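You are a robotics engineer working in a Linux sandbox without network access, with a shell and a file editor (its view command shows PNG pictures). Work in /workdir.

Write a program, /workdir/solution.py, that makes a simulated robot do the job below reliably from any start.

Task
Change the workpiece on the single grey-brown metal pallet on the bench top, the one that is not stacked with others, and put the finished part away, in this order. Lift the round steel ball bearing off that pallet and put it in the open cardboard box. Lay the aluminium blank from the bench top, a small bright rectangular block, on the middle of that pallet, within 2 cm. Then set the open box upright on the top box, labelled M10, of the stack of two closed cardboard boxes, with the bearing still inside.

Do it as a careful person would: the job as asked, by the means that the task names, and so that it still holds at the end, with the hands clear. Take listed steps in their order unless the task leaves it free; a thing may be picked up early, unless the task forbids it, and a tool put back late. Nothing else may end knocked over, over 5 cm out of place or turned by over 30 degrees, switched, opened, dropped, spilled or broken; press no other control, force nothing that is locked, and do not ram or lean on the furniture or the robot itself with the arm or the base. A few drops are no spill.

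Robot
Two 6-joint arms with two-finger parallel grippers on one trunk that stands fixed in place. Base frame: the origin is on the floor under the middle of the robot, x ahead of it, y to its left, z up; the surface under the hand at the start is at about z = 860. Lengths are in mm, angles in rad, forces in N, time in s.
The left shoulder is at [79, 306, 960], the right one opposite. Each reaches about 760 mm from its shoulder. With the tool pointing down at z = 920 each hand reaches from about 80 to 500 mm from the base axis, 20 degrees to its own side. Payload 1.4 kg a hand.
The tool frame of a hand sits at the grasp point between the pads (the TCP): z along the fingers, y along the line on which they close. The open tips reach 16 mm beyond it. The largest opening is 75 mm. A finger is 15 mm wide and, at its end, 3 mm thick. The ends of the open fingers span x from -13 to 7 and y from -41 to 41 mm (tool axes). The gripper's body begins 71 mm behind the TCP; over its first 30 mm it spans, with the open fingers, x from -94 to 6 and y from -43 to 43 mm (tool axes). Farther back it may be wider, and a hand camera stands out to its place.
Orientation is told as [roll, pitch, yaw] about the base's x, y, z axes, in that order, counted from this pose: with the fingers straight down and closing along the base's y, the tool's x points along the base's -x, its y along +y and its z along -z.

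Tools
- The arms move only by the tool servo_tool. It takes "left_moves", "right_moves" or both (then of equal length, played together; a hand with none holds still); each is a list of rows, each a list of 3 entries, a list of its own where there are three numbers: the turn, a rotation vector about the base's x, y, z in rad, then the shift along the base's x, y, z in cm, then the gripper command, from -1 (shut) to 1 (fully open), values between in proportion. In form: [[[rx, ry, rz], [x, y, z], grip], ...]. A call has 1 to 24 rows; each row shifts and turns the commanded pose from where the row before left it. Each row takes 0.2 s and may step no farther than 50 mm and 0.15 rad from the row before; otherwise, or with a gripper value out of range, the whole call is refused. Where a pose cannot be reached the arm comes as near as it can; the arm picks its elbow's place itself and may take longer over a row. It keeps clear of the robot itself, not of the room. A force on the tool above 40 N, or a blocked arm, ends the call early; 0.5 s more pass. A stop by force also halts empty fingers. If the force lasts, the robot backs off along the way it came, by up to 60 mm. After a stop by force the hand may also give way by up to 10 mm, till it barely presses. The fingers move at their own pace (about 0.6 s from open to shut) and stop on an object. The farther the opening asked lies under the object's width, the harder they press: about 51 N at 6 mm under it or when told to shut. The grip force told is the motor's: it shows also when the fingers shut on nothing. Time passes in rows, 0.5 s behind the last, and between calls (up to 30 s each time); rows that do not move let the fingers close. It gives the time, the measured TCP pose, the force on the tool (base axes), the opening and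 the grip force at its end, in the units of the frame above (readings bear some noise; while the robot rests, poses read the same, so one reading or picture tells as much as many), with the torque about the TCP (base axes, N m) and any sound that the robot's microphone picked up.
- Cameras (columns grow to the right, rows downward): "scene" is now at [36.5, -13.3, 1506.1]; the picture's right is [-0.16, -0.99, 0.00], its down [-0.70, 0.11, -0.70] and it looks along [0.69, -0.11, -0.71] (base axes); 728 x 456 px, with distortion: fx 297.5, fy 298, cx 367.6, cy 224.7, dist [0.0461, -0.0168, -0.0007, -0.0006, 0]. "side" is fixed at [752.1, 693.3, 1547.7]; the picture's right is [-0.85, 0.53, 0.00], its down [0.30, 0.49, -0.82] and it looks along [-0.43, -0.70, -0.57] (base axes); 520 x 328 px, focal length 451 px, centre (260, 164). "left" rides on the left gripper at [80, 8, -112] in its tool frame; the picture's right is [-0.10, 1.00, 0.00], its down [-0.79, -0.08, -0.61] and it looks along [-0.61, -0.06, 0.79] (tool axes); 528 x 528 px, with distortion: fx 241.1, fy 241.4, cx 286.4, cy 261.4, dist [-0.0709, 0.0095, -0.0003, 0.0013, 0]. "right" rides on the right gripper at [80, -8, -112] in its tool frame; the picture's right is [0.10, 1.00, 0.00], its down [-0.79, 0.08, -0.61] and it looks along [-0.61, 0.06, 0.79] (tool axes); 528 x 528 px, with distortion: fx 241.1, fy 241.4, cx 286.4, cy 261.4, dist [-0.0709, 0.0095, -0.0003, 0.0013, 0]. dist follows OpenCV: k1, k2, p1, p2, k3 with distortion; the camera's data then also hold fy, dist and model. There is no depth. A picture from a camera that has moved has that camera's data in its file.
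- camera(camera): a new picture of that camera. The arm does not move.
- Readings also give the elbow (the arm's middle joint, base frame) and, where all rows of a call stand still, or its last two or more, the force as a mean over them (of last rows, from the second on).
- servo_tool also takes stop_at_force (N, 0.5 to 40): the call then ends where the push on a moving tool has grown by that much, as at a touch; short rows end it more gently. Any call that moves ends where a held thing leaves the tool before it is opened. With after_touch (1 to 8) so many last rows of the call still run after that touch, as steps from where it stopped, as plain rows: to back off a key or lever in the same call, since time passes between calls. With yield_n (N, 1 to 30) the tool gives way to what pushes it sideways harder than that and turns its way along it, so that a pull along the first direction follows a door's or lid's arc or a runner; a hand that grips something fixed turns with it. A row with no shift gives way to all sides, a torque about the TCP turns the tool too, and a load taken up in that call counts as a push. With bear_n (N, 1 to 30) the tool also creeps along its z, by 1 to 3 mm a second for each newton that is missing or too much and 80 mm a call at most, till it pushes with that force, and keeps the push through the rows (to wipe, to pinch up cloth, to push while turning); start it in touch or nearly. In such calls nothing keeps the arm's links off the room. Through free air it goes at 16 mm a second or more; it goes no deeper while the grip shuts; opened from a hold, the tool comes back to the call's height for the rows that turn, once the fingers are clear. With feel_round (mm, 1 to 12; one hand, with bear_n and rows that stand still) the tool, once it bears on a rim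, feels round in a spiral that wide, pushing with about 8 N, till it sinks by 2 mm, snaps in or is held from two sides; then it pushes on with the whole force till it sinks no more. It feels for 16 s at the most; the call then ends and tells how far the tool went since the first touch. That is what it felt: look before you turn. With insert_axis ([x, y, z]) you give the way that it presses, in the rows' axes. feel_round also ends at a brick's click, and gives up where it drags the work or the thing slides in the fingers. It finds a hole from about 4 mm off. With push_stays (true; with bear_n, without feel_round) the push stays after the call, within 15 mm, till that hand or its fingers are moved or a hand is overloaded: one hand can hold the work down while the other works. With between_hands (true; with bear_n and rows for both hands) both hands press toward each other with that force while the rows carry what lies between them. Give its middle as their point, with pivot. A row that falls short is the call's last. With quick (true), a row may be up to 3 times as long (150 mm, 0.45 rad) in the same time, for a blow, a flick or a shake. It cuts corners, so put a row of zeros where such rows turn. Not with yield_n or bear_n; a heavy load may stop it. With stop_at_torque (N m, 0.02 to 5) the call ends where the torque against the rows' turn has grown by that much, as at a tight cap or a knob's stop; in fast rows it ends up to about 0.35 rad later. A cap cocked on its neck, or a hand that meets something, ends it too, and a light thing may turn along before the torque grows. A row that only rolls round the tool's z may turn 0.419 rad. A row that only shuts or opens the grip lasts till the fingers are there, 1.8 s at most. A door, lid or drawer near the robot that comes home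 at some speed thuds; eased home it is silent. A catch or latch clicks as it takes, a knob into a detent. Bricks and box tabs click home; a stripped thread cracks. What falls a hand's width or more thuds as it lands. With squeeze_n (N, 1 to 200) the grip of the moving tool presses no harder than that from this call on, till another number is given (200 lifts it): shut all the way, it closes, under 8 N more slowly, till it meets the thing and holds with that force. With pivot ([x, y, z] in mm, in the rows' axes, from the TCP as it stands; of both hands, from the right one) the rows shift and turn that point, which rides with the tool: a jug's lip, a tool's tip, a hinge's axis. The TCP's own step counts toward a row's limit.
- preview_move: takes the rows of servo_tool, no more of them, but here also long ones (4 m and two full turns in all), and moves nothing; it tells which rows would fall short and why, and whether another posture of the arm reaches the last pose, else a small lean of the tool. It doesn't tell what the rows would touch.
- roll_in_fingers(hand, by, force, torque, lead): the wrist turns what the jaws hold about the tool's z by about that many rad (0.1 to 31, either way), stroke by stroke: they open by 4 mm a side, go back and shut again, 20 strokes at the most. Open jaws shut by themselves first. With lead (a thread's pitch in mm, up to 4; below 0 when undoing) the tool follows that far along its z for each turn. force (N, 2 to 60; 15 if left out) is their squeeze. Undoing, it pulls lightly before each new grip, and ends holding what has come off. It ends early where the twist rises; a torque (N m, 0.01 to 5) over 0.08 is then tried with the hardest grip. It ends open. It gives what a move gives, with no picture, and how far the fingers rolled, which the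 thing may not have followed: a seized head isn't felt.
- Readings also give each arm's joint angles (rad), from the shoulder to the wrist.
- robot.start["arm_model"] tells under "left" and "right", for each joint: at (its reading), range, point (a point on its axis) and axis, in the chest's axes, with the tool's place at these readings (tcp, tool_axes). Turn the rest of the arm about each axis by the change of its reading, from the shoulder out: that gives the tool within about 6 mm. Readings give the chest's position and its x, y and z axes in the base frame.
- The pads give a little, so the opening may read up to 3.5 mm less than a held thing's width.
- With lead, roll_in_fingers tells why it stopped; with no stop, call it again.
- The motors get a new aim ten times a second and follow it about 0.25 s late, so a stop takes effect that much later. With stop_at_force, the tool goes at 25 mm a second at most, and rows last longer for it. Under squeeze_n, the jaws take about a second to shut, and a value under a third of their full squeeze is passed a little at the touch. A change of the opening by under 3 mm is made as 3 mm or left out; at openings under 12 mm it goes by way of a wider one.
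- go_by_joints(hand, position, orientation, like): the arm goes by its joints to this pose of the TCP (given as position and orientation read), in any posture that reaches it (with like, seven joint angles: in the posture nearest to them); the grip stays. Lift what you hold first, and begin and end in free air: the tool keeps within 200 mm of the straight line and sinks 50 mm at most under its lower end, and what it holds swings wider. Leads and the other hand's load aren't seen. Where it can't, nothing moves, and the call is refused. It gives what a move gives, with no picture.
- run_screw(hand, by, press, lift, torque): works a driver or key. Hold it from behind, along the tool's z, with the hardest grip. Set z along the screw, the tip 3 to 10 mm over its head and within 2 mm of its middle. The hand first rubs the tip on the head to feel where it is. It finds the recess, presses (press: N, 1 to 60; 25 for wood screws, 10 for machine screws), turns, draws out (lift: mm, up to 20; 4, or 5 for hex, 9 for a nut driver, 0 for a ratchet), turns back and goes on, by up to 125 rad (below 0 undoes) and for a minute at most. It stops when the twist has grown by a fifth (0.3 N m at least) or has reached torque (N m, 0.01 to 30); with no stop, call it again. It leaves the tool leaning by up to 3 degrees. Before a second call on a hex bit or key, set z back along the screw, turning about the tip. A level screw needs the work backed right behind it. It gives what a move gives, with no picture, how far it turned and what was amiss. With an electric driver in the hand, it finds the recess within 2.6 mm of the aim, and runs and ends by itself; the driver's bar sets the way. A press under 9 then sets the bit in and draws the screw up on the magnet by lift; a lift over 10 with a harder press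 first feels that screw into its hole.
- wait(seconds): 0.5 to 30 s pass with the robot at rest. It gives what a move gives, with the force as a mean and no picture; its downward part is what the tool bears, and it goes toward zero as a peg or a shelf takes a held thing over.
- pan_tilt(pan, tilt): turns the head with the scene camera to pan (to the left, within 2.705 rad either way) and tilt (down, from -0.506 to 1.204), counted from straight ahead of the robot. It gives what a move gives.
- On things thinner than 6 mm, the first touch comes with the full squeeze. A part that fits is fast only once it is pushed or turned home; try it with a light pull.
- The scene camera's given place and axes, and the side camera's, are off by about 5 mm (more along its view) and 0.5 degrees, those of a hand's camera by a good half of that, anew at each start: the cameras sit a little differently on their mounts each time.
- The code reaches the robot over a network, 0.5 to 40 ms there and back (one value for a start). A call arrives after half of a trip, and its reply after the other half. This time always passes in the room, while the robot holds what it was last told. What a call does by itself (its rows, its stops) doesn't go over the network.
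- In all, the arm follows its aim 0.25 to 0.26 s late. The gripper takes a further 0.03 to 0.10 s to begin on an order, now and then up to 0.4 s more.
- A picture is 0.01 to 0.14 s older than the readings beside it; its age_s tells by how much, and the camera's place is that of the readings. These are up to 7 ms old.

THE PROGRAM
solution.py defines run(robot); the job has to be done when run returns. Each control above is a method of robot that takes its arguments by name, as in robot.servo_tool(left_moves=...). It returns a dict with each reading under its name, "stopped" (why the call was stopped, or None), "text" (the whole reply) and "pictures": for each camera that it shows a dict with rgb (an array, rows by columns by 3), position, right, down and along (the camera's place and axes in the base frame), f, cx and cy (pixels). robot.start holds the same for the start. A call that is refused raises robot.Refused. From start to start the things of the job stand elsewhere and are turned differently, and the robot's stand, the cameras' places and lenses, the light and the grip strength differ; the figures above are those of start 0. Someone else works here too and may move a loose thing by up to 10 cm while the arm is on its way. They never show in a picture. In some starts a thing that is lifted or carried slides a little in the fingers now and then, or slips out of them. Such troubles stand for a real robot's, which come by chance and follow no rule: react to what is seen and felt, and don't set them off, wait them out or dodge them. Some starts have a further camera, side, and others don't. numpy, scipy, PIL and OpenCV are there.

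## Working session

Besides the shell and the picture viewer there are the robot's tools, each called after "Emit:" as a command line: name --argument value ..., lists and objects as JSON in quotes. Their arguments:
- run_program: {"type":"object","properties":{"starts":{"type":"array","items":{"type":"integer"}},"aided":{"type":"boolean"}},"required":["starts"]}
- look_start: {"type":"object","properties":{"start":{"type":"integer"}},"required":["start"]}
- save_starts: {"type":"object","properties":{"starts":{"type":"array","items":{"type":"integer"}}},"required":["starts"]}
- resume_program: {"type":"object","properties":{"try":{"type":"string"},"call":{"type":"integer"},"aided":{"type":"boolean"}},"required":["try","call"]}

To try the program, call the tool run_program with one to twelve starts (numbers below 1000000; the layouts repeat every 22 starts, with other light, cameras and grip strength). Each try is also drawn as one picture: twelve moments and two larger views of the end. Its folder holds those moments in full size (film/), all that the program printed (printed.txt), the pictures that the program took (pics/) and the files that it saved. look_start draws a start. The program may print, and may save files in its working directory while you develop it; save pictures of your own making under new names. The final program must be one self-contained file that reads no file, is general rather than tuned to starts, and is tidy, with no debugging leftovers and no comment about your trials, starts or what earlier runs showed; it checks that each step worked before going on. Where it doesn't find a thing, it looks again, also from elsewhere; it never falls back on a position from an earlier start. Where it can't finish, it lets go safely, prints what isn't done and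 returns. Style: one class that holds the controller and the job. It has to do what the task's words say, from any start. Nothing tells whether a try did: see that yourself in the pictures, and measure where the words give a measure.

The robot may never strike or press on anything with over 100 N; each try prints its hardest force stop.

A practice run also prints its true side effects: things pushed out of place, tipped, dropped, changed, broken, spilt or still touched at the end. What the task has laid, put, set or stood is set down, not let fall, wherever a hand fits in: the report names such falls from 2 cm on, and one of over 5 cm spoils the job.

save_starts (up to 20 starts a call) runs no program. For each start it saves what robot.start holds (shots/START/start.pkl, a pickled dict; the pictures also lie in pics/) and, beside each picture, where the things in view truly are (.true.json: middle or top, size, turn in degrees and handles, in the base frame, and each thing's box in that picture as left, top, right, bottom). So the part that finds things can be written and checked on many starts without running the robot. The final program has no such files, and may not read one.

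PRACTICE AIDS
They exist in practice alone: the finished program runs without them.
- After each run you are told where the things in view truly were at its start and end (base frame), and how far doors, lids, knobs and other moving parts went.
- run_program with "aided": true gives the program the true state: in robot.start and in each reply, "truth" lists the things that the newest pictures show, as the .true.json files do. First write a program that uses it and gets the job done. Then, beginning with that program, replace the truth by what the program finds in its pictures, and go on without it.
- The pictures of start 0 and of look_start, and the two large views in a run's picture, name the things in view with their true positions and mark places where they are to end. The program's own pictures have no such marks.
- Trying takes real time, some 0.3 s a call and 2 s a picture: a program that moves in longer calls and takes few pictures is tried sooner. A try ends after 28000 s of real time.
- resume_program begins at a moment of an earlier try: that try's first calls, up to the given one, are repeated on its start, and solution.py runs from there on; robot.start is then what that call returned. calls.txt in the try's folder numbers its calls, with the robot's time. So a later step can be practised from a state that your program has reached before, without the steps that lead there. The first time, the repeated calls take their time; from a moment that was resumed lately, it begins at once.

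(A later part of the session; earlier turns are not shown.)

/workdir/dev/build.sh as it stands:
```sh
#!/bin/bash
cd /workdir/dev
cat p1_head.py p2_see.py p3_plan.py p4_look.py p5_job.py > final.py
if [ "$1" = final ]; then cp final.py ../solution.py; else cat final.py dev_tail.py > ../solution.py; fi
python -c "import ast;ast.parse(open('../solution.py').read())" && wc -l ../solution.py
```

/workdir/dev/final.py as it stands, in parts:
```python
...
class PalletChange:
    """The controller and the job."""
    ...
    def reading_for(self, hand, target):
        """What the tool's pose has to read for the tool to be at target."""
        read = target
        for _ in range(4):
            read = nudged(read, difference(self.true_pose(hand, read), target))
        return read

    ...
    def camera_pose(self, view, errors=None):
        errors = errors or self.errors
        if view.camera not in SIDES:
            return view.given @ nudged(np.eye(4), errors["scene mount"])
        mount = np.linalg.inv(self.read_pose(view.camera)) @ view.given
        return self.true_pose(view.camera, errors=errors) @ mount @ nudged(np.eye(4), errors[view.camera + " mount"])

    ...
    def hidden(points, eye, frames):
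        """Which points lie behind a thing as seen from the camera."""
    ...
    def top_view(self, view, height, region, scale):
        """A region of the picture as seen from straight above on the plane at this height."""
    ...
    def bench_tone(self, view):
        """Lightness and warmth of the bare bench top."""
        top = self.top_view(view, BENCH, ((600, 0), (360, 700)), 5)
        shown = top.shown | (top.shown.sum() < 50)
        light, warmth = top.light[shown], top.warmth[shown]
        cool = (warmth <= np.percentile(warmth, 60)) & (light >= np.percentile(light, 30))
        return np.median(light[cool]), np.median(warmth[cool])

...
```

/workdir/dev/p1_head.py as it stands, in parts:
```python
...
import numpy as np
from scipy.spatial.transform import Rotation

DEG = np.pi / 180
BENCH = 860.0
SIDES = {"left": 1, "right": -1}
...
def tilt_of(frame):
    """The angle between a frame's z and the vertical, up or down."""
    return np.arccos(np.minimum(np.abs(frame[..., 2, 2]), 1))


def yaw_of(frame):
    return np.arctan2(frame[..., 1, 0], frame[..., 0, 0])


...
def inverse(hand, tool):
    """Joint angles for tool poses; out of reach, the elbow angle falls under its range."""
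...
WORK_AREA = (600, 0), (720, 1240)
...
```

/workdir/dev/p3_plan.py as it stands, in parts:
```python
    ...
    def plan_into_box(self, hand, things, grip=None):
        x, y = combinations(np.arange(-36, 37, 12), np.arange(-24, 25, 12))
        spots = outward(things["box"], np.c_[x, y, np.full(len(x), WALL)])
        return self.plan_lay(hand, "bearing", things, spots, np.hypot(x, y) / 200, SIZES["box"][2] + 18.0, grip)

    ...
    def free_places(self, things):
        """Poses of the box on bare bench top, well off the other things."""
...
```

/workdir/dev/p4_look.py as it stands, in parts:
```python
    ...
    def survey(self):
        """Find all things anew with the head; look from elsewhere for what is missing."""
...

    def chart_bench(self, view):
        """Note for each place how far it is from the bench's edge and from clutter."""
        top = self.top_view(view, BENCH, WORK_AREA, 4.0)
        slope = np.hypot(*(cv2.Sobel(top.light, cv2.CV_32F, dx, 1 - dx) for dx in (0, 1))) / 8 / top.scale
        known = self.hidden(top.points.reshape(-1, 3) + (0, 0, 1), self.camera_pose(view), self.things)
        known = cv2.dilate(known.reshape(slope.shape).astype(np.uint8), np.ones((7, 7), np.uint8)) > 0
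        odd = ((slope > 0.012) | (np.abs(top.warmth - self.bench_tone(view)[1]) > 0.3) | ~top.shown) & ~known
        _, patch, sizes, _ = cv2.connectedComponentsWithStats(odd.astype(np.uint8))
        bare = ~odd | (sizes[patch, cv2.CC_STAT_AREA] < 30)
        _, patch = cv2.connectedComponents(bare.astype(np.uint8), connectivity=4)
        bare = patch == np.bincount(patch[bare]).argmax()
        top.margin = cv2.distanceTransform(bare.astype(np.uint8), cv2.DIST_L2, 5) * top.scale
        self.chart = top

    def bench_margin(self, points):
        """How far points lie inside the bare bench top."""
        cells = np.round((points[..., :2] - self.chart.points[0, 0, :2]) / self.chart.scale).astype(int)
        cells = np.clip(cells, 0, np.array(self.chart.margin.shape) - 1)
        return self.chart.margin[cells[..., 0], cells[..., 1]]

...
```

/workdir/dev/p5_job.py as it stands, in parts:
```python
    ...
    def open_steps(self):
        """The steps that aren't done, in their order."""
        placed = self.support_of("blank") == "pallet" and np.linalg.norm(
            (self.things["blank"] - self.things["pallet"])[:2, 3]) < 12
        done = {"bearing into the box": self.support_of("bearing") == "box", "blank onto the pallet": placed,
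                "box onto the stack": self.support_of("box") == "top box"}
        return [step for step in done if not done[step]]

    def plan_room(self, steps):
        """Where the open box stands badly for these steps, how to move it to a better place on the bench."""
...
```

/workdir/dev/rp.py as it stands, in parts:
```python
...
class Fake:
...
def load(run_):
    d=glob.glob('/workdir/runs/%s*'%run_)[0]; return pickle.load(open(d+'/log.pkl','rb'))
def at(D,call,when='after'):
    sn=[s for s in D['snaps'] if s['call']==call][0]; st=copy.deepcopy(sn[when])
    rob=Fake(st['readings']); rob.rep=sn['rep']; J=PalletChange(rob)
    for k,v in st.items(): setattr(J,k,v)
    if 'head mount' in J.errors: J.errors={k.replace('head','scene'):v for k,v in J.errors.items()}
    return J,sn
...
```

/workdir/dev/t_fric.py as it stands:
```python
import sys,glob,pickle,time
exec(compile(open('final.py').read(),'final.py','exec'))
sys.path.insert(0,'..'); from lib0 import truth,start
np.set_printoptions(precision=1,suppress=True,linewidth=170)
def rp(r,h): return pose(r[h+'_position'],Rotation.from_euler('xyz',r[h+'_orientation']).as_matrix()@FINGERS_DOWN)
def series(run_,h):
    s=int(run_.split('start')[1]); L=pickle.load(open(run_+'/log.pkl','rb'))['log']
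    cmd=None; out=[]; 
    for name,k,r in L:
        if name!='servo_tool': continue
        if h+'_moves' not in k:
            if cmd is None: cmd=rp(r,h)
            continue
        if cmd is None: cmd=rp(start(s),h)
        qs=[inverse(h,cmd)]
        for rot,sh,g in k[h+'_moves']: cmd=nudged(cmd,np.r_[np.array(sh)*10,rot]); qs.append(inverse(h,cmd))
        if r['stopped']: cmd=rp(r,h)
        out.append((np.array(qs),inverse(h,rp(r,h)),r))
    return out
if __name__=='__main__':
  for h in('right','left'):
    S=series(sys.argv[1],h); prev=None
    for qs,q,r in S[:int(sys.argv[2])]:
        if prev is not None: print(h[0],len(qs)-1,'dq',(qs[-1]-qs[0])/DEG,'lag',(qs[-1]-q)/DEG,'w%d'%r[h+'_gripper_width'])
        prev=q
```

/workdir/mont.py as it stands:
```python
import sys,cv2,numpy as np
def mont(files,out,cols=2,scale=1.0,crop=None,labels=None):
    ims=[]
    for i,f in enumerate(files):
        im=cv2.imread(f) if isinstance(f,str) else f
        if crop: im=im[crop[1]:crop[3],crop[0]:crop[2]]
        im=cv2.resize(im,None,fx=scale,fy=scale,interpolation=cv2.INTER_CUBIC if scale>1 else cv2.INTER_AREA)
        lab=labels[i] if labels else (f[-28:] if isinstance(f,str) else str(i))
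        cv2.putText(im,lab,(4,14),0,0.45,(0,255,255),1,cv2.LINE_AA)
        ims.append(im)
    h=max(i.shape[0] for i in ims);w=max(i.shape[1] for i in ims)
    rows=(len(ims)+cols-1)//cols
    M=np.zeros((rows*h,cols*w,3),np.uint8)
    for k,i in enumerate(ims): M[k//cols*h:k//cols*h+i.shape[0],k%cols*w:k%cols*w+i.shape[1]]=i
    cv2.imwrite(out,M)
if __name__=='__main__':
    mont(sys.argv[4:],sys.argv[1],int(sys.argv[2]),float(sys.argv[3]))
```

View /workdir/v/c.png

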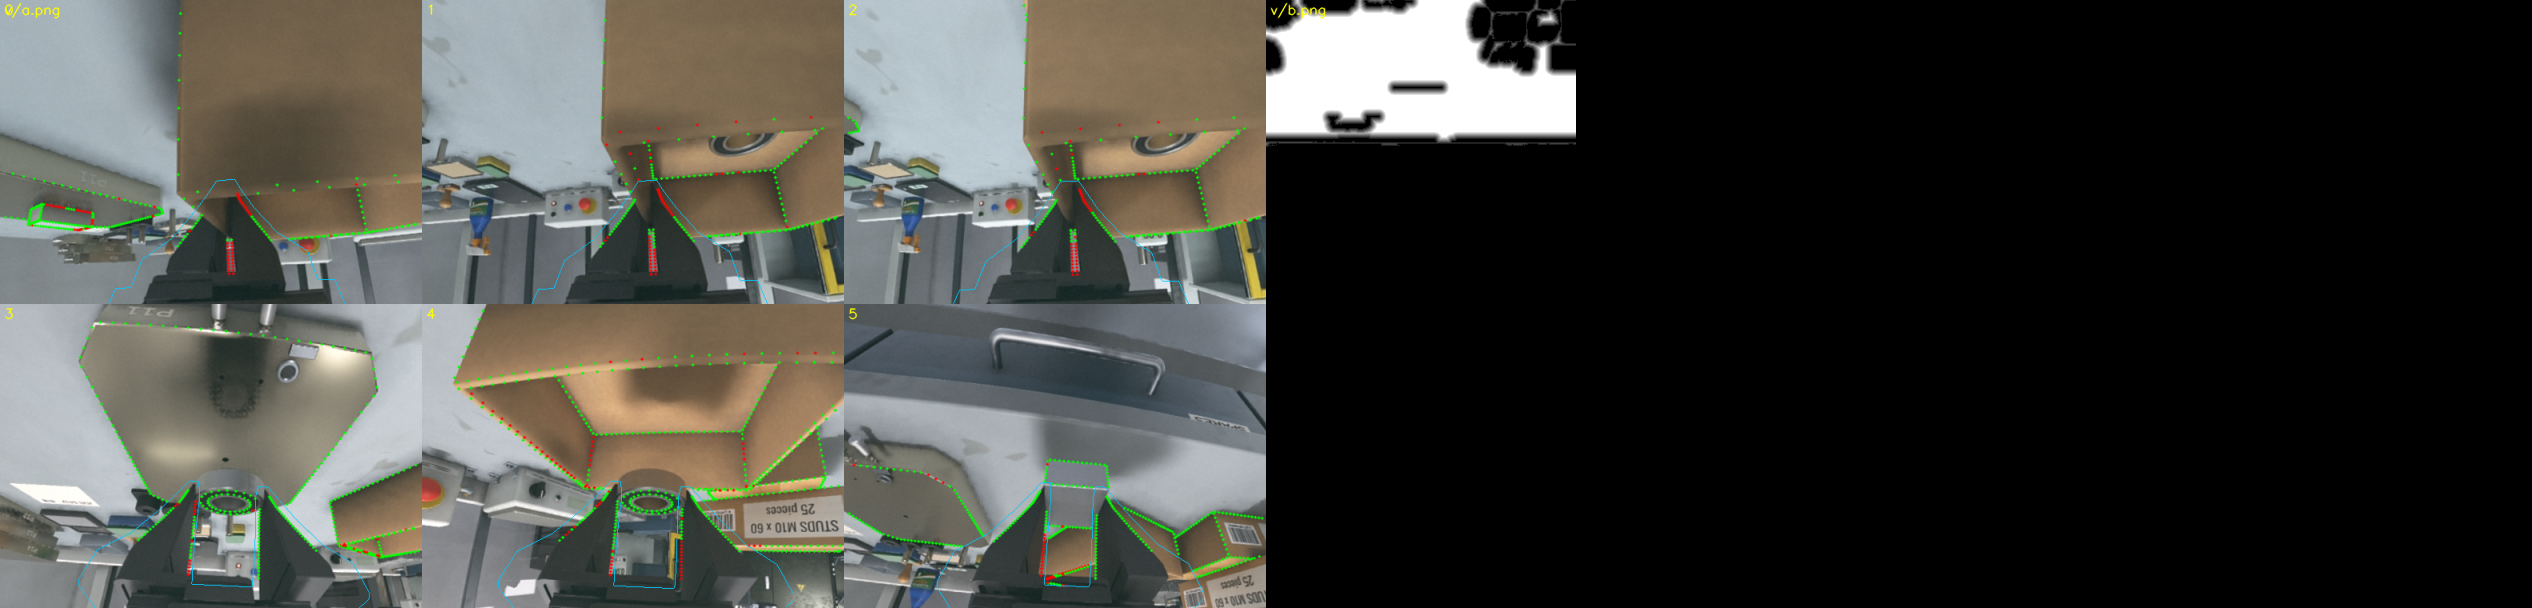

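```bash
cd /workdir/dev; python - <<'EOF'
p=open('p4_look.py').read()
old=p[p.index("    def chart_bench"):p.index("    def bench_margin")]
new='''    def chart_bench(self, view):
        """Note for each place how far it is from the bench's edge and from clutter; stains and shadows don't count."""
        top = self.top_view(view, BENCH, WORK_AREA, 4.0)
        slope = np.hypot(*(cv2.Sobel(top.light, cv2.CV_32F, dx, 1 - dx) for dx in (0, 1))) / 8 / top.scale
        known = self.hidden(top.points.reshape(-1, 3) + (0, 0, 1), self.camera_pose(view), self.things)
        from_known = ndimage.distance_transform_edt(~known.reshape(slope.shape)) * top.scale
        odd = (slope > 0.012) | (np.abs(top.warmth - self.bench_tone(view)[1]) > 0.3) | ~top.shown
        patches, count = ndimage.label(odd & (from_known > 12), np.ones((3, 3)))
        clutter = (np.bincount(patches.ravel()) > 30) & (ndimage.maximum(from_known, patches, range(count + 1)) > 55)
        patches, _ = ndimage.label((patches == 0) | ~clutter[patches])
        top.margin = ndimage.distance_transform_edt(patches == np.bincount(patches[patches > 0]).argmax()) * top.scale
        self.chart = top

'''
p=p.replace(old,new); open('p4_look.py','w').write(p)
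p=open('p1_head.py').read()
p=p.replace("from scipy.spatial","from scipy import ndimage\nfrom scipy.spatial"); open('p1_head.py','w').write(p)
EOF
./build.sh; cat > t_s.py <<'EOF'
from rp import *
ims=[]
for run_ in sorted(glob.glob('../runs/006*')):
    s=int(run_.split('start')[1]); L=[r for t,r in pickle.load(open(run_+'/log.pkl','rb')) if t.startswith('pic')]
    rob=Fake(L[0]); rob.pan_tilt=lambda **k:{}; J=PalletChange(rob); t=time.time(); J.survey(); p=J.plan_room(J.open_steps())
    print(s,len(J.free_places(J.things)),p and (p.hand,p.goal[:2,3],round(yaw_of(p.goal)/DEG),round(p.ease,2),round(tilt_of(p.grip)/DEG)),round(time.time()-t))
    ims.append(np.dstack([np.clip(J.chart.margin*8,0,255).astype(np.uint8)[::-1,::-1]]*3))
mont(ims,'../v/a.png',5,.7)
EOF
python t_s.py
cat > ../nt.sh <<'EOF'
#!/bin/bash
# nt.sh RUN [from to] [all]
f=$(ls -d /workdir/runs/$1*|head -1)/notes.txt
awk -v a=${2:-0} -v b=${3:-9999} '$1>=a && $1<=b' $f | ( [ -n "$4" ] && cat || grep -v "servo" ) | sed 's/  */ /g; s/\[ /[/g' | cut -c1-190
EOF
chmod +x ../nt.sh
```

```text
1516 ../solution.py
1 1032 ('left', array([535.,   0.]), 90, np.float64(1.0), 40) 11
12 1730 None 8
13 775 ('left', array([550., -45.]), 90, np.float64(0.69), 56) 15
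15 495 ('left', array([520.,  30.]), 90, np.float64(0.47), 60) 16
19 1594 ('right', array([550., -45.]), -30, np.float64(1.0), 32) 9
2 1038 ('left', array([505.,  45.]), 150, np.float64(1.0), 32) 7
21 1373 ('left', array([505.,  30.]), 150, np.float64(1.0), 40) 13
4 577 ('right', array([565.,   0.]), 135, np.float64(1.0), 48) 7
5 1696 None 8
9 1678 ('left', array([535., -15.]), -30, np.float64(1.0), 44) 8
```

Emit:
run_program --starts '[1,13,15,19]' --aided true

```text
start 1: the program ran to its end; ended at 246 s after 178 calls; force stops 0; side effects: none; picture: runs/008_start1/film.png
truly, at the start (base frame, mm): ball bearing middle [520.0, -220.0, 899.0], turned 0.0 degrees; packing box middle [571.0, 32.0, 900.0], turned -19.0 degrees; aluminium blank middle [391.0, 69.0, 870.0], turned 51.0 degrees; pallet middle [511.0, -220.0, 876.0], turned 0.0 degrees; stud box middle [530.0, 320.0, 965.0], turned 0.0 degrees; stud box middle [530.0, 320.0, 895.0], turned 90.0 degrees; dowel pin middle [670.0, -300.0, 895.0], turned 0.0 degrees; dowel block middle [670.0, -300.0, 875.0], turned -90.0 degrees; dowel pin middle [670.0, -255.0, 895.0], turned 0.0 degrees; right bench drawer middle [533.0, -553.0, 711.0], slid to 0.0 (shut 0.0, open 380.0); left bench drawer middle [533.0, 553.0, 711.0], slid to 0.0 (shut 0.0, open 380.0); dowel pin middle [700.0, -200.0, 887.0], turned 0.0 degrees; middle bench drawer middle [533.0, 0.0, 711.0], slid to 0.0 (shut 0.0, open 380.0); job card middle [690.0, -530.0, 860.0], turned -90.0 degrees
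truly, at the end (base frame, mm): ball bearing middle [533.0, 328.0, 1011.0], turned 92.0 degrees; packing box middle [534.0, 328.0, 1040.0], turned 0.0 degrees; aluminium blank middle [518.0, -212.0, 902.0], turned 9.0 degrees; pallet middle [511.0, -220.0, 876.0], turned 0.0 degrees; stud box middle [530.0, 320.0, 965.0], turned 0.0 degrees; stud box middle [530.0, 320.0, 895.0], turned 90.0 degrees
truly, parts that move: right bench drawer slides from 0 (shut) to 380 (open) mm: 0 at the start, 0 to 0 on the way, 0 at the end; left bench drawer slides from 0 (shut) to 380 (open) mm: 0 at the start, 0 to 0 on the way, 0 at the end; middle bench drawer slides from 0 (shut) to 380 (open) mm: 0 at the start, 0 to 0 on the way, 0 at the end; heater switch turns from 0 (shut) to 90 (open) degrees: 0 at the start, 0 to 0 on the way, 0 at the end; gauge lifting handle slides from 0 (shut) to 42 (open) mm: -0 at the start, -0 to -0 on the way, -0 at the end
Setback: the right hand was stopped: stopped in row 6 (right hand): the held thing left the tool; the commanded pose is now the measured one
Setback: the right hand was stopped: stopped in row 22 (right hand): the held thing left the tool; the commanded pose is now the measured one
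The job is done.

start 13: the program ran to its end; ended at 680 s after 519 calls; force stops 0; side effects: none; picture: runs/008_start13/film.png
truly, at the start (base frame, mm): ball bearing middle [570.0, -270.0, 899.0], turned 0.0 degrees; packing box middle [713.0, 18.0, 900.0], turned 91.0 degrees; aluminium blank middle [432.0, -89.0, 870.0], turned 106.0 degrees; pallet middle [561.0, -270.0, 876.0], turned 0.0 degrees; stud box middle [580.0, 270.0, 965.0], turned 0.0 degrees; stud box middle [580.0, 270.0, 895.0], turned 90.0 degrees; dowel pin middle [720.0, -305.0, 895.0], turned 0.0 degrees; dowel pin middle [720.0, -350.0, 895.0], turned 0.0 degrees; dowel block middle [720.0, -350.0, 875.0], turned -90.0 degrees; middle bench drawer middle [583.0, -50.0, 711.0], slid to 0.0 (shut 0.0, open 380.0); dowel pin middle [750.0, -250.0, 887.0], turned 0.0 degrees; left bench drawer middle [583.0, 503.0, 711.0], slid to 0.0 (shut 0.0, open 380.0); right bench drawer middle [583.0, -603.0, 711.0], slid to 0.0 (shut 0.0, open 380.0); job card middle [740.0, -580.0, 860.0], turned -90.0 degrees
truly, at the end (base frame, mm): ball bearing middle [559.0, -69.0, 871.0], turned 46.0 degrees; packing box middle [567.0, -66.0, 900.0], turned 93.0 degrees; aluminium blank middle [571.0, -270.0, 902.0], turned 93.0 degrees; pallet middle [561.0, -270.0, 876.0], turned 0.0 degrees; stud box middle [580.0, 270.0, 965.0], turned 0.0 degrees
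truly, parts that move: middle bench drawer slides from 0 (shut) to 380 (open) mm: 0 at the start, 0 to 0 on the way, 0 at the end; left bench drawer slides from 0 (shut) to 380 (open) mm: 0 at the start, 0 to 0 on the way, 0 at the end; right bench drawer slides from 0 (shut) to 380 (open) mm: 0 at the start, 0 to 0 on the way, 0 at the end; heater switch turns from 0 (shut) to 90 (open) degrees: 0 at the start, 0 to 0 on the way, 0 at the end; gauge lifting handle slides from 0 (shut) to 42 (open) mm: -0 at the start, -0 to -0 on the way, -0 at the end; cell stop button slides from 0 (shut) to 6 (open) mm: 0 at the start, 0 to 0 on the way, 0 at the end; reset button slides from 0 (shut) to 4 (open) mm: -0 at the start, -0 to -0 on the way, -0 at the end; bench scale tare button slides from 0 (shut) to 2 (open) mm: -0 at the start, -0 to -0 on the way, -0 at the end
Setback: the right hand was stopped: stopped in row 6 (right hand): the held thing left the tool; the commanded pose is now the measured one
Setback: the right hand doesn't see the box
Setback: the bearing isn't where it was
Setback: the right hand stays 14 mm off its aim
Setback: the bearing finds no rest where it should
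Setback: the right hand stays 20 mm off its aim
Setback: the right hand stays 20 mm off its aim
Setback: the right hand stays 25 mm off its aim
Setback: the right hand stays 19 mm off its aim
Setback: the right hand stays 20 mm off its aim
Setback: the right hand stays 19 mm off its aim
Setback: the right hand stays 29 mm off its aim
Not done: box onto the stack

start 15: the program ran to its end; ended at 229 s after 174 calls; force stops 0; side effects: none; picture: runs/008_start15/film.png
truly, at the start (base frame, mm): ball bearing middle [570.0, -270.0, 899.0], turned 0.0 degrees; packing box middle [701.0, -7.0, 900.0], turned -68.0 degrees; aluminium blank middle [520.0, -122.0, 870.0], turned -92.0 degrees; pallet middle [561.0, -270.0, 876.0], turned 0.0 degrees; stud box middle [580.0, 270.0, 965.0], turned 0.0 degrees; stud box middle [580.0, 270.0, 895.0], turned 90.0 degrees; dowel pin middle [720.0, -305.0, 895.0], turned 0.0 degrees; dowel pin middle [720.0, -350.0, 895.0], turned 0.0 degrees; dowel block middle [720.0, -350.0, 875.0], turned -90.0 degrees; dowel pin middle [750.0, -250.0, 887.0], turned 0.0 degrees; middle bench drawer middle [583.0, -50.0, 711.0], slid to 0.0 (shut 0.0, open 380.0); left bench drawer middle [583.0, 503.0, 711.0], slid to 0.0 (shut 0.0, open 380.0); right bench drawer middle [583.0, -603.0, 711.0], slid to 0.0 (shut 0.0, open 380.0); job card middle [740.0, -580.0, 860.0], turned -90.0 degrees
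truly, at the end (base frame, mm): ball bearing middle [585.0, 273.0, 1011.0], turned -45.0 degrees; packing box middle [587.0, 270.0, 1040.0], turned -142.0 degrees; aluminium blank middle [572.0, -270.0, 902.0], turned -175.0 degrees; pallet middle [561.0, -270.0, 876.0], turned 0.0 degrees; stud box middle [580.0, 270.0, 965.0], turned 0.0 degrees
truly, parts that move: middle bench drawer slides from 0 (shut) to 380 (open) mm: 0 at the start, 0 to 0 on the way, 0 at the end; left bench drawer slides from 0 (shut) to 380 (open) mm: 0 at the start, 0 to 0 on the way, 0 at the end; right bench drawer slides from 0 (shut) to 380 (open) mm: 0 at the start, 0 to 0 on the way, 0 at the end; heater switch turns from 0 (shut) to 90 (open) degrees: 0 at the start, 0 to 0 on the way, 0 at the end; cell stop button slides from 0 (shut) to 6 (open) mm: 0 at the start, 0 to 0 on the way, 0 at the end; gauge lifting handle slides from 0 (shut) to 42 (open) mm: -0 at the start, -0 to -0 on the way, -0 at the end
Setback: the bearing isn't seen to rest on the box
The job is done.

start 19: the program ran to its end; ended at 206 s after 152 calls; force stops 0; side effects: none; picture: runs/008_start19/film.png
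truly, at the start (base frame, mm): ball bearing middle [470.0, -320.0, 899.0], turned 0.0 degrees; packing box middle [539.0, -44.0, 900.0], turned -139.0 degrees; aluminium blank middle [348.0, -92.0, 870.0], turned -82.0 degrees; pallet middle [461.0, -320.0, 876.0], turned 0.0 degrees; stud box middle [480.0, 220.0, 965.0], turned 0.0 degrees; left bench drawer middle [483.0, 453.0, 711.0], slid to 0.0 (shut 0.0, open 380.0); stud box middle [480.0, 220.0, 895.0], turned 90.0 degrees; sanding block middle [630.0, 580.0, 875.0], turned -80.0 degrees; dowel pin middle [620.0, -355.0, 895.0], turned 0.0 degrees; middle bench drawer middle [483.0, -100.0, 711.0], slid to 0.0 (shut 0.0, open 380.0); dowel pin middle [620.0, -400.0, 895.0], turned 0.0 degrees; dowel block middle [620.0, -400.0, 875.0], turned -90.0 degrees; dowel pin middle [650.0, -300.0, 887.0], turned 0.0 degrees; steel plate middle [655.0, 720.0, 870.0], turned 0.0 degrees; marker start button middle [782.0, 530.0, 900.0], slid to -0.0 (shut 0.0, open 4.0); right bench drawer middle [483.0, -653.0, 711.0], slid to 0.0 (shut 0.0, open 380.0)
truly, at the end (base frame, mm): ball bearing middle [479.0, 219.0, 1011.0], turned 68.0 degrees; packing box middle [479.0, 222.0, 1040.0], turned -180.0 degrees; aluminium blank middle [471.0, -320.0, 902.0], turned -93.0 degrees; pallet middle [461.0, -320.0, 876.0], turned 0.0 degrees; stud box middle [480.0, 220.0, 965.0], turned 0.0 degrees; stud box middle [480.0, 220.0, 895.0], turned 90.0 degrees
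truly, parts that move: left bench drawer slides from 0 (shut) to 380 (open) mm: 0 at the start, 0 to 0 on the way, 0 at the end; middle bench drawer slides from 0 (shut) to 380 (open) mm: 0 at the start, 0 to 0 on the way, 0 at the end; marker start button slides from 0 (shut) to 4 (open) mm: -0 at the start, -0 to -0 on the way, -0 at the end; right bench drawer slides from 0 (shut) to 380 (open) mm: 0 at the start, 0 to 0 on the way, 0 at the end; heater switch turns from 0 (shut) to 90 (open) degrees: 0 at the start, 0 to 0 on the way, 0 at the end; cell stop button slides from 0 (shut) to 6 (open) mm: 0 at the start, 0 to 0 on the way, 0 at the end; reset button slides from 0 (shut) to 4 (open) mm: -0 at the start, -0 to -0 on the way, -0 at the end; gauge lifting handle slides from 0 (shut) to 42 (open) mm: -0 at the start, -0 to -0 on the way, -0 at the end
The job is done.
```

```bash
cd /workdir; ./nt.sh 008_start13 30 235 | cut -c1-170
```

```text
 30 66.7 look scene () | top 0.55/295 box 0.75/473 pal 0.81/258 bla 0.82/126 bea 0.84/81 low 0.55/39 ; box 0.75/473 pal 0.80/258 bla 0.82/126 bea 0.84/81 low 0.52/39 ; bo
 30 66.7 SET_DOWN left 860.0
 39 74.1 RELEASE left
 43 77.7 look left ('box',) | fin 0.83/408 top 0.89/283 box 0.89/1843 low 0.86/556 | box[-3 -4 0] 0.5s
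 44 83.1 WORK
 46 84.2 look scene ('top box', 'box', 'pallet', 'blank', 'bearing') | top 0.74/402 box 0.78/748 pal 0.82/258 bla 0.81/126 bea 0.84/81 low 0.90/235 | 0.2s
 46 84.2 PICK bearing
 49 90.3 look right ('bearing',) | fin 0.86/417 box 0.92/799 pal 0.91/842 bea 0.96/259 | bea[-1 -8 1] 0.4s
 52 92.5 look right ('bearing',) | fin 0.87/417 box 0.91/884 pal 0.97/700 bea 0.97/268 | bea[-1 -8 0] 0.1s
 57 96.0 look right ('bearing',) | fin 0.86/417 box 0.83/655 pal 0.95/843 bea 0.96/287 | bea[-1 -8 0] 0.1s
 60 98.1 look right ('bearing',) | fin 0.87/416 box 0.92/236 pal 0.98/663 bea 0.94/308 | bea[-1 -8 0] 0.1s
 60 98.1 GRASP right bearing 52
 64 102.5 look right () | fin 0.85/382 box 0.90/884 pal 0.97/615 bea 0.94/288 | bea[4 -8 -2] tilt 2/0 0.5s
 64 102.5 LAY box
 65 105.3 SETBACK the right hand was stopped: stopped in row 6 (right hand): the held thing left the tool; the commanded pose is now the measured one
 65 105.3 RELEASE right
 69 113.7 WORK
 71 114.7 look scene ('top box', 'box', 'pallet', 'blank', 'bearing') | bea 0.90/81 ; none ; bea 0.90/81 ; top 0.76/402 box 0.78/748 pal 0.83/258 bla 0.82/126 bea 0.90/81
 71 114.7 PICK bearing
 74 121.8 look right ('bearing',) | fin 0.88/417 box 0.91/1083 pal 0.92/798 bla 0.67/95 bea 0.97/259 | bea[-1 -8 1] 0.8s
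 77 124.2 look right ('bearing',) | fin 0.88/418 box 0.90/1114 pal 0.94/741 bla 0.93/40 bea 0.96/272 | bea[-1 -8 1] 0.1s
 80 126.4 look right ('bearing',) | fin 0.92/417 box 0.91/903 pal 0.94/823 bea 0.96/286 | bea[-1 -8 1] 0.1s
 83 128.4 look right ('bearing',) | fin 0.89/417 box 0.89/445 pal 0.98/852 bea 0.93/307 | bea[0 -7 1] 0.1s
 83 128.4 GRASP right bearing 52
 87 132.6 look right () | fin 0.87/375 box 0.90/1208 pal 0.96/656 bla 0.67/63 bea 0.93/292 | bea[4 -6 -1] tilt 2/0 0.8s
 87 132.6 LAY box
 92 140.8 look right ('box',) | fin 0.80/374 top 0.88/277 box 0.91/2612 pal 0.97/330 bea 0.91/297 low 0.96/155 | bea[2 -4 -4] tilt 8/7 box[-1 -5 0] 0.8s
 97 145.1 look right ('box',) MISS ['box'] | fin 0.83/388 top 0.28/328 box 0.22/2590 pal 0.64/285 bea 0.95/292 low 0.43/191 ; fin 0.83/388 pal 0.49/315 bea 0.95/296 low 0
 97 145.1 SETBACK the right hand doesn't see the box
 97 145.1 PUT_BACK right
 98 152.3 SET_DOWN right 892.3295726027769
112 163.5 RELEASE right
116 172.2 WORK
118 173.3 look scene ('top box', 'box', 'pallet', 'blank', 'bearing') | top 0.76/402 box 0.79/749 pal 0.84/258 bla 0.82/126 bea 0.91/82 low 0.88/235 | 0.2s
118 173.3 GAUGE right
120 178.5 look right () | fin 0.91/415 top 0.82/266 box 0.84/906 pal 0.90/439 bla 0.81/213 bea 0.96/131 low 0.84/185 | 1.3s
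121 184.7 PICK bearing
124 190.8 look right ('bearing',) | fin 0.88/418 box 0.88/999 pal 0.91/888 bla 0.67/59 bea 0.97/257 | bea[0 -7 1] 0.7s
126 192.2 look right ('bearing',) | fin 0.88/417 box 0.89/1079 pal 0.93/765 bla 0.92/36 bea 0.96/273 | bea[-1 -7 1] 0.1s
131 195.7 look right ('bearing',) | 8 fits ; fin 0.92/417 box 0.91/869 pal 0.94/787 bea 0.94/339 | bea[0 -8 1] 2.2s
131 195.7 SETBACK the bearing isn't where it was
134 204.9 WORK
136 205.9 look scene ('top box', 'box', 'pallet', 'blank', 'bearing') | top 0.74/402 box 0.78/749 pal 0.81/258 bla 0.81/126 bea 0.95/83 low 0.87/235 | 0.1s
136 205.9 PICK bearing
139 212.0 look right ('bearing',) | fin 0.89/415 box 0.89/393 pal 0.95/763 bea 0.95/261 | bea[0 -7 1] 0.2s
141 213.0 look right ('bearing',) | fin 0.90/417 box 0.90/377 pal 0.95/763 bea 0.96/266 | bea[0 -7 1] 0.1s
144 215.2 look right ('bearing',) | fin 0.86/415 box 0.85/319 pal 0.93/755 bea 0.96/289 | bea[0 -8 1] 0.1s
147 217.1 look right ('bearing',) | fin 0.89/415 box 0.78/216 pal 0.93/703 bea 0.93/301 | bea[1 -8 1] 0.1s
147 217.1 GRASP right bearing 52
151 221.4 look right () | fin 0.84/380 box 0.90/378 pal 0.92/673 bea 0.92/289 | bea[4 -7 0] tilt 2/0 0.6s
151 221.4 LAY box
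156 229.6 look right ('box',) | fin 0.78/398 top 0.91/297 box 0.89/2493 pal 0.93/335 bea 0.92/290 low 0.94/167 | bea[2 -5 -1] tilt 7/6 box[-1 -6 1] 0.8s
161 233.4 look right ('box',) | fin 0.87/401 top 0.67/268 box 0.69/2613 pal 0.96/198 bea 0.94/290 low 0.83/163 | bea[-1 -7 -6] tilt 6/4 box[-1 -6 1] 0.6s
165 236.9 SETBACK the right hand stays 14 mm off its aim
165 236.9 PUT_BACK right
167 242.9 SET_DOWN right 892.5346090635583
177 251.4 SETBACK the bearing finds no rest where it should
181 254.3 RELEASE right
185 262.7 WORK
187 263.7 look scene ('top box', 'box', 'pallet', 'blank', 'bearing') | top 0.74/402 box 0.79/749 pal 0.84/258 bla 0.81/126 bea 0.86/83 low 0.88/235 | 0.2s
187 263.7 PICK bearing
191 270.8 look right ('bearing',) | fin 0.92/415 box 0.85/383 pal 0.93/701 bea 0.95/272 | bea[0 -7 2] 0.4s
194 273.0 look right ('bearing',) | fin 0.89/416 box 0.83/380 pal 0.94/772 bea 0.95/266 | bea[0 -8 2] 0.1s
197 275.0 look right ('bearing',) | fin 0.87/416 box 0.86/322 pal 0.94/768 bea 0.96/288 | bea[0 -8 1] 0.1s
199 276.2 look right ('bearing',) | fin 0.88/415 box 0.89/248 pal 0.93/732 bea 0.92/305 | bea[1 -7 1] 0.1s
199 276.2 GRASP right bearing 52
203 280.5 look right () | fin 0.83/381 box 0.79/360 pal 0.97/670 bea 0.95/290 | bea[4 -8 -1] tilt 2/0 0.5s
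203 280.5 LAY box
207 288.5 SETBACK the right hand stays 20 mm off its aim
207 288.5 PUT_BACK right
209 294.2 SET_DOWN right 892.9040965690972
219 302.7 RELEASE right
223 311.3 WORK
225 312.3 look scene ('top box', 'box', 'pallet', 'blank', 'bearing') | top 0.75/402 box 0.79/750 pal 0.83/259 bla 0.83/126 bea 0.83/83 low 0.88/235 | 0.1s
225 312.3 PICK bearing
228 318.6 look right ('bearing',) | fin 0.90/417 box 0.79/369 pal 0.94/746 bea 0.96/258 | bea[0 -8 2] 0.5s
230 319.9 look right ('bearing',) | fin 0.92/416 box 0.80/360 pal 0.95/765 bea 0.95/270 | bea[0 -8 2] 0.1s
235 323.4 look right ('bearing',) | fin 0.89/415 box 0.87/303 pal 0.94/749 bea 0.95/287 | bea[1 -8 2] 0.1s
```

```bash
cd /workdir; ./nt.sh 008_start13 88 97 all | cut -c1-170; ./nt.sh 008_start13 126 131 all | cut -c1-170;  ./nt.sh 008_start13 152 177 all | cut -c1-150|grep -v look; cd dev; python rp.py 4 .7 008_start13:92,97,161,131
```

```text
 88 138.2 servo r 22 ask [24.4 196. -0.2] got [25.8 167.2 8.9] at [560.1 -81.3 991.9] tilt 35 F [2.1 -0.1 0. ] w 50.8 
 89 139.2 servo r 3 ask [-3.6 29.8 -8.5] got [-1.6 9.5 4.4] at [558.5 -71.9 996.3] tilt 36 F [-5.2 -2.5 -0.4] w 50.8 
 90 140.1 servo r 3 ask [-2.1 20.4 -12.7] got [-5.7 4.5 -30.2] at [552.8 -67.4 966.1] tilt 32 F [3.9 2.1 -2.9] w 50.8 
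 91 140.8 servo r 2 ask [4. 16.3 16.9] got [4.1 7.5 21.4] at [556.9 -60. 987.4] tilt 35 F [-2.2 -1. -1. ] w 50.8 
 92 140.8 look right ('box',) | fin 0.80/374 top 0.88/277 box 0.91/2612 pal 0.97/330 bea 0.91/297 low 0.96/155 | bea[2 -4 -4] tilt 8/7 box[-1 -5 0] 0.8s
 93 142.4 servo r 1 ask [-1.2 7.1 7.5] got [-0.4 7.3 19.3] at [557.7 -50.6 995. ] tilt 36 F [-2.4 -2.5 0.5] w 50.8 
 94 143.2 servo r 1 ask [-1.1 -0.3 -11.5] got [-5.9 -3.2 -36.1] at [551.8 -53.9 958.9] tilt 30 F [4.8 2.5 -1.6] w 50.8 
 95 144.3 servo r 3 ask [5.4 3.4 24. ] got [6.2 3.6 26.3] at [557.9 -50.3 985.2] tilt 35 F [-1.1 -1.1 -3.4] w 50.8 
 96 145.1 servo r 1 ask [-1.1 -0.5 -1.6] got [-0.3 0.8 4. ] at [557.6 -49.5 989.2] tilt 35 F [2.7 0.8 -2.5] w 50.8 
 97 145.1 look right ('box',) MISS ['box'] | fin 0.83/388 top 0.28/328 box 0.22/2590 pal 0.64/285 bea 0.95/292 low 0.43/191 ; fin 0.83/388 pal 0.49/315 bea 0.95/296 low 0
 97 145.1 SETBACK the right hand doesn't see the box
 97 145.1 PUT_BACK right
126 192.2 look right ('bearing',) | fin 0.88/417 box 0.89/1079 pal 0.93/765 bla 0.92/36 bea 0.96/273 | bea[-1 -7 1] 0.1s
127 193.5 servo r 3 ask [3.7 0.8 -33.6] got [6.5 1.6 -27.4] at [540.4 -250.6 952.3] tilt 29 F [2.2 0.6 2.2] w 74.8 
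128 194.2 servo r 1 ask [-1.8 -0.8 -5.9] got [-1.5 -0.2 -8.6] at [538.8 -250.8 943.7] tilt 28 F [-5.6 -1.3 0.5] w 74.8 
129 194.9 servo r 1 ask [0. -0.5 2.3] got [-0. -0.1 0.2] at [538.8 -250.9 943.9] tilt 28 F [-4.4 -0.1 -0.5] w 74.8 
130 195.7 servo r 1 ask [0. -0.4 2.2] got [0.1 -0.2 0.1] at [538.9 -251.1 944. ] tilt 28 F [-1.3 -0.3 0.6] w 74.8 
131 195.7 look right ('bearing',) | 8 fits ; fin 0.92/417 box 0.91/869 pal 0.94/787 bea 0.94/339 | bea[0 -8 1] 2.2s
131 195.7 SETBACK the bearing isn't where it was
152 226.8 servo r 22 ask [24.8 281.8 2.2] got [24.9 255.9 -1.1] at [559.2 -82.5 979.6] tilt 33 F [5.7 2.4 -1.1] w 50.8 
153 227.8 servo r 3 ask [-3.2 31.2 3.4] got [-0.7 9.5 2.7] at [558.5 -73. 982.3] tilt 34 F [4.3 0.9 -0.7] w 50.6 
154 228.7 servo r 2 ask [-2.6 21.8 1. ] got [-1.1 12.5 19. ] at [557.4 -60.5 1001.3] tilt 37 F [-4.8 -2. -0.5] w 50.6 
155 229.6 servo r 2 ask [-2.1 9.2 -17.3] got [-4.2 -0.6 -17.4] at [553.2 -61.1 984. ] tilt 34 F [-1.4 -0.9 -1.8] w 50.6 
157 231.2 servo r 2 ask [5.3 10.6 2.1] got [0.5 1.6 -6.1] at [551.2 -60.9 975.2] tilt 34 F [4.7 1.8 0.4] w 50.6 
158 231.9 servo r 2 ask [4.9 9. 8.1] got [0.7 1. 6.9] at [551.9 -59.9 982.2] tilt 35 F [-4.8 -3.1 -3.7] w 50.6 
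159 232.6 servo r 1 ask [4.1 7.9 1.4] got [3.1 1.2 9. ] at [555. -58.6 991.2] tilt 36 F [-3.4 -1.1 -1. ] w 50.6 
160 233.4 servo r 1 ask [0.7 6.4 -7.3] got [-3.8 -1. -6. ] at [551.2 -59.6 985.2] tilt 35 F [-4.2 -2.6 -0.6] w 50.6 
162 234.8 servo r 2 ask [6.4 8.7 12.9] got [1.6 1.5 6.4] at [551.6 -59.4 976.5] tilt 34 F [-3.5 -1.8 0.2] w 50.6 
163 235.5 servo r 1 ask [4.7 7.1 6.8] got [-1.5 0.6 -3.7] at [550.1 -58.8 972.9] tilt 34 F [-4.3 -2.1 0. ] w 50.6 
164 236.2 servo r 2 ask [6.3 6.6 10.3] got [-0.5 -0.1 -3.2] at [549.5 -58.8 969.7] tilt 33 F [0.9 0.6 -1.1] w 50.6 
165 236.9 servo r 2 ask [6.9 6.7 13.4] got [0.4 -0.2 2.6] at [550. -59. 972.3] tilt 34 F [-0.5 0.2 -1.4] w 50.6 
165 236.9 SETBACK the right hand stays 14 mm off its aim
165 236.9 PUT_BACK right
166 241.9 servo r 22 ask [-23.6 -277.9 16.8] got [-18.3 -279.6 12. ] at [531.6 -338.6 984.3] tilt 27 F [9.4 0.5 2.3] w 50.6 
167 242.9 servo r 1 ask [-1.1 -2.8 5.5] got [-2.7 -1.3 2.7] at [528.9 -339.9 987. ] tilt 27 F [9. -0.6 1.8] w 50.6 
167 242.9 SET_DOWN right 892.5346090635583
168 244.4 servo r 5 ask [14.9 -0.8 -49.5] got [15.2 -1.5 -35.5] at [544.1 -341.4 951.5] tilt 29 F [6.1 0.1 1.8] w 50.6 
169 245.3 servo r 2 ask [0.9 0.3 -13.2] got [1.4 0.1 -13.1] at [545.5 -341.3 938.4] tilt 28 F [2.2 -0.1 2. ] w 50.6 
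170 246.3 servo r 2 ask [-0.6 0.2 -12.4] got [-0.5 -0. -12.4] at [545. -341.3 926. ] tilt 28 F [0.3 0.5 0. ] w 50.6 
171 247.0 servo r 1 ask [0. 0. -3.] got [0.5 -0. -2.4] at [545.5 -341.3 923.6] tilt 28 F [-3.8 0. -0.6] w 50.6 
172 247.7 servo r 1 ask [0. 0. -3.] got [-0.3 0.1 -3.8] at [545.2 -341.2 919.9] tilt 27 F [-4.9 -0.3 -1.3] w 50.6 
173 248.5 servo r 1 ask [0. 0. -3.] got [-0. -0.5 -2.8] at [545.2 -341.7 917.1] tilt 27 F [3. 0.1 1.5] w 50.6 
174 249.2 servo r 1 ask [0. 0. -3.] got [0.6 0.4 -1.5] at [545.8 -341.3 915.6] tilt 28 F [-0.2 -0.2 0.8] w 50.6 
175 249.9 servo r 1 ask [0. 0. -3.] got [0.1 -0.5 -3.8] at [546. -341.9 911.8] tilt 28 F [-1.7 -0.4 0.3] w 50.6 
176 250.7 servo r 1 ask [0. 0. -3.] got [-0.3 0.2 -2.6] at [545.7 -341.7 909.2] tilt 28 F [-0.8 -0.1 0.3] w 50.6 
177 251.4 servo r 1 ask [0. 0. -3.] got [0.2 -0.3 -3.7] at [545.9 -342. 905.5] tilt 27 F [-2.3 0.3 -0.8] w 50.6 
177 251.4 SETBACK the bearing finds no rest where it should
```

```bash
cd /workdir/dev; cat > t_j.py <<'EOF'
from rp import *
from t_fric import rp as rpose
D=load(sys.argv[1]); h=sys.argv[2]
for i in map(int,sys.argv[3].split(',')):
    n,k,r=D['log'][i-1]
    if n!='servo_tool': continue
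    print(i,np.array(r[h+'_joint angles']),inverse(h,rpose(r,h)),r[h+'_elbow'])
    if len(sys.argv)>4: print([l for l in r['text'].split('\n') if not l.startswith(('left_','right_','chest','head','clock'))])
EOF
python t_j.py 008_start13 right 88,89,90,94,152,165 t | cut -c1-700
```

```text
88 [0.5 1.  0.  0.3 1.3 1.7 0.2] [ 0.5  1.1  0.2  1.3 -0.2 -0.2] [282.1, -192.0, 1093.9]
["right hand out of reach, approached as far as the arm can: row 20 (row 20: the arm can't take that pose from this posture; short by 10.0 mm and 0.0 rad)", "right joints allow a turn about the tool's z of: [1.92, -2.269]"]
89 [0.5 1.  0.  0.3 1.3 1.7 0.2] [ 0.5  1.   0.3  1.3 -0.2 -0.2] [279.9, -187.8, 1095.9]
["right hand out of reach, approached as far as the arm can: row 2 (row 2: the arm can't take that pose from this posture; short by 11.0 mm and 0.0 rad)", "right joints allow a turn about the tool's z of: [1.92, -2.269]"]
90 [0.5 1.1 0.  0.3 1.3 1.7 0.2] [ 0.5  1.1  0.3  1.3 -0.2 -0.2] [285.0, -182.0, 1083.0]
["right hand out of reach, approached as far as the arm can: row 2 (row 2: the arm can't take that pose from this posture; short by 8.0 mm and 0.017 rad)", "right joints allow a turn about the tool's z of: [0.175, -2.269]"]
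94 [0.5 1.  0.  0.3 1.2 1.8 0.2] [ 0.5  1.1  0.3  1.3 -0.2 -0.2] [278.0, -179.1, 1091.0]
["right joints allow a turn about the tool's z of: [1.745, -2.269]"]
152 [0.5 1.  0.  0.3 1.3 1.7 0.2] [ 0.5  1.   0.3  1.3 -0.2 -0.2] [282.9, -190.9, 1093.0]
["right hand out of reach, approached as far as the arm can: row 21 (row 21: the arm can't take that pose from this posture; short by 15.0 mm and 0.017 rad)", "right joints allow a turn about the tool's z of: [1.92, -2.269]"]
165 [0.5 1.  0.  0.3 1.3 1.8 0.2] [ 0.5  1.1  0.3  1.3 -0.2 -0.2] [278.0, -180.0, 1092.0]
["right hand out of reach, approached as far as the arm can: row 1 (row 1: the arm can't take that pose from this posture; short by 7.0 mm and 0.0 rad)", "right joints allow a turn about the tool's z of: [1.745, -2.269]"]
```

```bash
cd /workdir/dev; cat > t_e.py <<'EOF'
from rp import *
for r in sys.argv[1:]:
    D=load(r); J,sn=at(D,D['snaps'][-1]['call'])
    print(r,' '.join('%s j%s d%s%s'%(h[0],(J.errors[h+' joints']/DEG).round(1),J.errors[h+' drift'][:3].round(0),(J.errors[h+' drift'][3:]/DEG).round(1)) for h in SIDES))
D=load('008_start13'); J,sn=at(D,64); p=J.plan_into_box('right',J.things,J.held['right'].grip)
print(p.ease,inverse('right',p.above),inverse('right',J.reading_for('right',p.above)),inverse('right',J.reading_for('right',p.at)),J.errors['right joints']/DEG,J.errors['right drift'])
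EOF
python t_e.py 007 008_start1/ 008_start13 008_start15 008_start19 | sed 's/  */ /g'; cd ..; ./nt.sh 008_start1/ | grep -B3 -A3 SETBACK | cut -c1-150;  ./nt.sh 008_start15 | grep -B4 -A4 SETBACK | cut -c1-220; ./nt.sh 008_start1/ 0 999 all | grep "left the" | cut -c1-120
```

```text
007 l j[-0.5 0.5 -1. -2.4 1.7 0.2] d[-13. -8. 5.][ 0.7 -1.5 0.5] r j[ 0.4 -0.1 -0. 0.8 -1.6 -0.7] d[ 5. -5. 1.][-0.4 -0.8 0.1]
156 206.0 SET_DOWN left 1000.8926330652918
165 214.1 RELEASE left
169 218.3 look left ('box',) | fin 0.82/421 top 0.83/433 box 0.86/1505 pal 0.88/176 bla 0.83/107 | box[2 -1 1] 0.5s
170 218.3 look left ('bearing',) MISS ['bearing'] | 7 fits ; fin 0.82/422 bea 0.33/119 | bea[3 -2 1] 1.4s
170 218.3 SETBACK the bearing isn't seen to rest on the box
172 228.0 WORK
174 229.0 look scene ('top box', 'box', 'pallet', 'blank', 'bearing') | top 0.77/220 box 0.76/900 pal 0.90/276 bla 0.76/121 low 0.83/234 ; bea 0.98/90 ; bea 0.98/90 ; top 0.77/220 box 0.76/9Traceback (most recent call last):
  File "/workdir/dev/t_e.py", line 3, in <module>
    D=load(r); J,sn=at(D,D['snaps'][-1]['call'])
  File "/workdir/dev/rp.py", line 10, in load
    d=glob.glob('/workdir/runs/%s*'%run_)[0]; return pickle.load(open(d+'/log.pkl','rb'))
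                                                                 ~~~~^^^^^^^^^^^^^^^^^^^
FileNotFoundError: [Errno 2] No such file or directory: '/workdir/runs/008_start1/film/log.pkl'
awk: fatal: cannot open file `/workdir/runs/008_start1/calls.txt/notes.txt' for reading: Not a directory
awk: fatal: cannot open file `/workdir/runs/008_start1/calls.txt/notes.txt' for reading: Not a directory
```

```bash
cd /workdir/dev; sed -i "s|d=glob.glob('/workdir/runs/%s\*'%run_)\[0\]|d=sorted(glob.glob('/workdir/runs/%s*'%run_))[0]|" rp.py; python t_e.py 008_start1 008_start13 008_start15 008_start19 | sed 's/  */ /g'; cd ..; ./nt.sh 008_start1 | grep -B1 -A5 SETBACK | cut -c1-130; ./nt.sh 008_start1 0 999 all | grep "servo.*stopped" | cut -c1-120; cd dev; python rp.py 3 .8 008_start15:170 008_start13:131,30
```

```text
008_start1 l j[-0.4 -0.1 -0.8 -2. -0.8 3.7] d[-17. -3. 1.][ 0.7 -1.5 0.3] r j[-0.3 0.4 -0.1 2. -1.3 -0.3] d[-1. -4. -3.][-1.5 -1.2 0. ]
008_start13 l j[-0.2 -0.1 -0.4 -1. 0.5 -0.5] d[-11. -2. -1.][ 0.9 -1.1 0.4] r j[-0.8 0.7 -1.9 -1.9 4.1 -0.3] d[-18. -12. 2.][-1. -0.9 -1.3]
008_start15 l j[-0.6 0.2 0.1 -1.4 -0.3 -5.4] d[-5. 2. 6.][ 0.2 -0.8 0.1] r j[-1.1 0.5 0.2 4.6 0.3 3.7] d[11. 3. 1.][ 0.3 -0.3 -0.3]
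008_start19 l j[-0.4 -0.1 -0.1 1.4 0.4 1.6] d[ 7. -1. 0.][ 0.2 -0.3 -0.1] r j[-0.3 0.1 -0.4 -0. 0.2 2. ] d[-2. -4. 1.][-0.5 -0.8 -0.8]
1.0 [ 0.5 0.65 1.07 0.7 -0.17 -0.19] [ 0.52 0.78 0.87 0.85 -0.22 -0.19] [ 0.5 1.26 0.24 1.26 -0.15 -0.21] [-0.57 -0.56 -0.79 -1.16 2.44 -0.61] [-11.44 -11.55 -3.12 0.01 -0.02 0.01]
103 147.8 LAY pallet
104 151.3 SETBACK the right hand was stopped: stopped in row 6 (right hand): the held thing left the tool; the commanded pose is n
104 151.3 RELEASE right
108 159.7 WORK
110 160.7 look scene ('top box', 'box', 'pallet', 'blank', 'bearing') | 7 fits ; top 0.88/403 box 0.81/707 pal 0.86/254 bla 0.82/1
110 160.7 PICK blank
113 169.2 look right ('blank',) | fin 0.94/428 top 0.93/81 box 0.87/642 pal 0.85/190 bla 0.94/327 low 0.51/199 ; fin 0.94/428 top 
--
126 180.4 LAY pallet
127 186.9 SETBACK the right hand was stopped: stopped in row 22 (right hand): the held thing left the tool; the commanded pose is 
127 186.9 RELEASE right
131 195.2 WORK
133 196.2 look scene ('top box', 'box', 'pallet', 'blank', 'bearing') | top 0.88/403 box 0.81/707 pal 0.86/254 bla 0.75/111 bea 0.
133 196.2 MOVE_BOX top box
136 202.3 look left ('box',) | fin 0.86/419 box 0.83/1826 pal 0.63/105 bla 0.67/54 bea 0.93/258 | box[-6 -5 1] low[20 -6 0] 0.5s
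104 151.3 servo r 22 ask [143.8 -279. -5.7] got [44.6 -63. 36.5] at [416.7 -14.4 988.3] tilt 25 F [-0.2 -0.3 0.7] w 0.0 
127 186.9 servo r 22 ask [154.1 -260.7 7.5] got [148.9 -256.3 25.7] at [509.4 -227. 968.6] tilt 25 F [2.9 1. 2.3] w 0.0 
```

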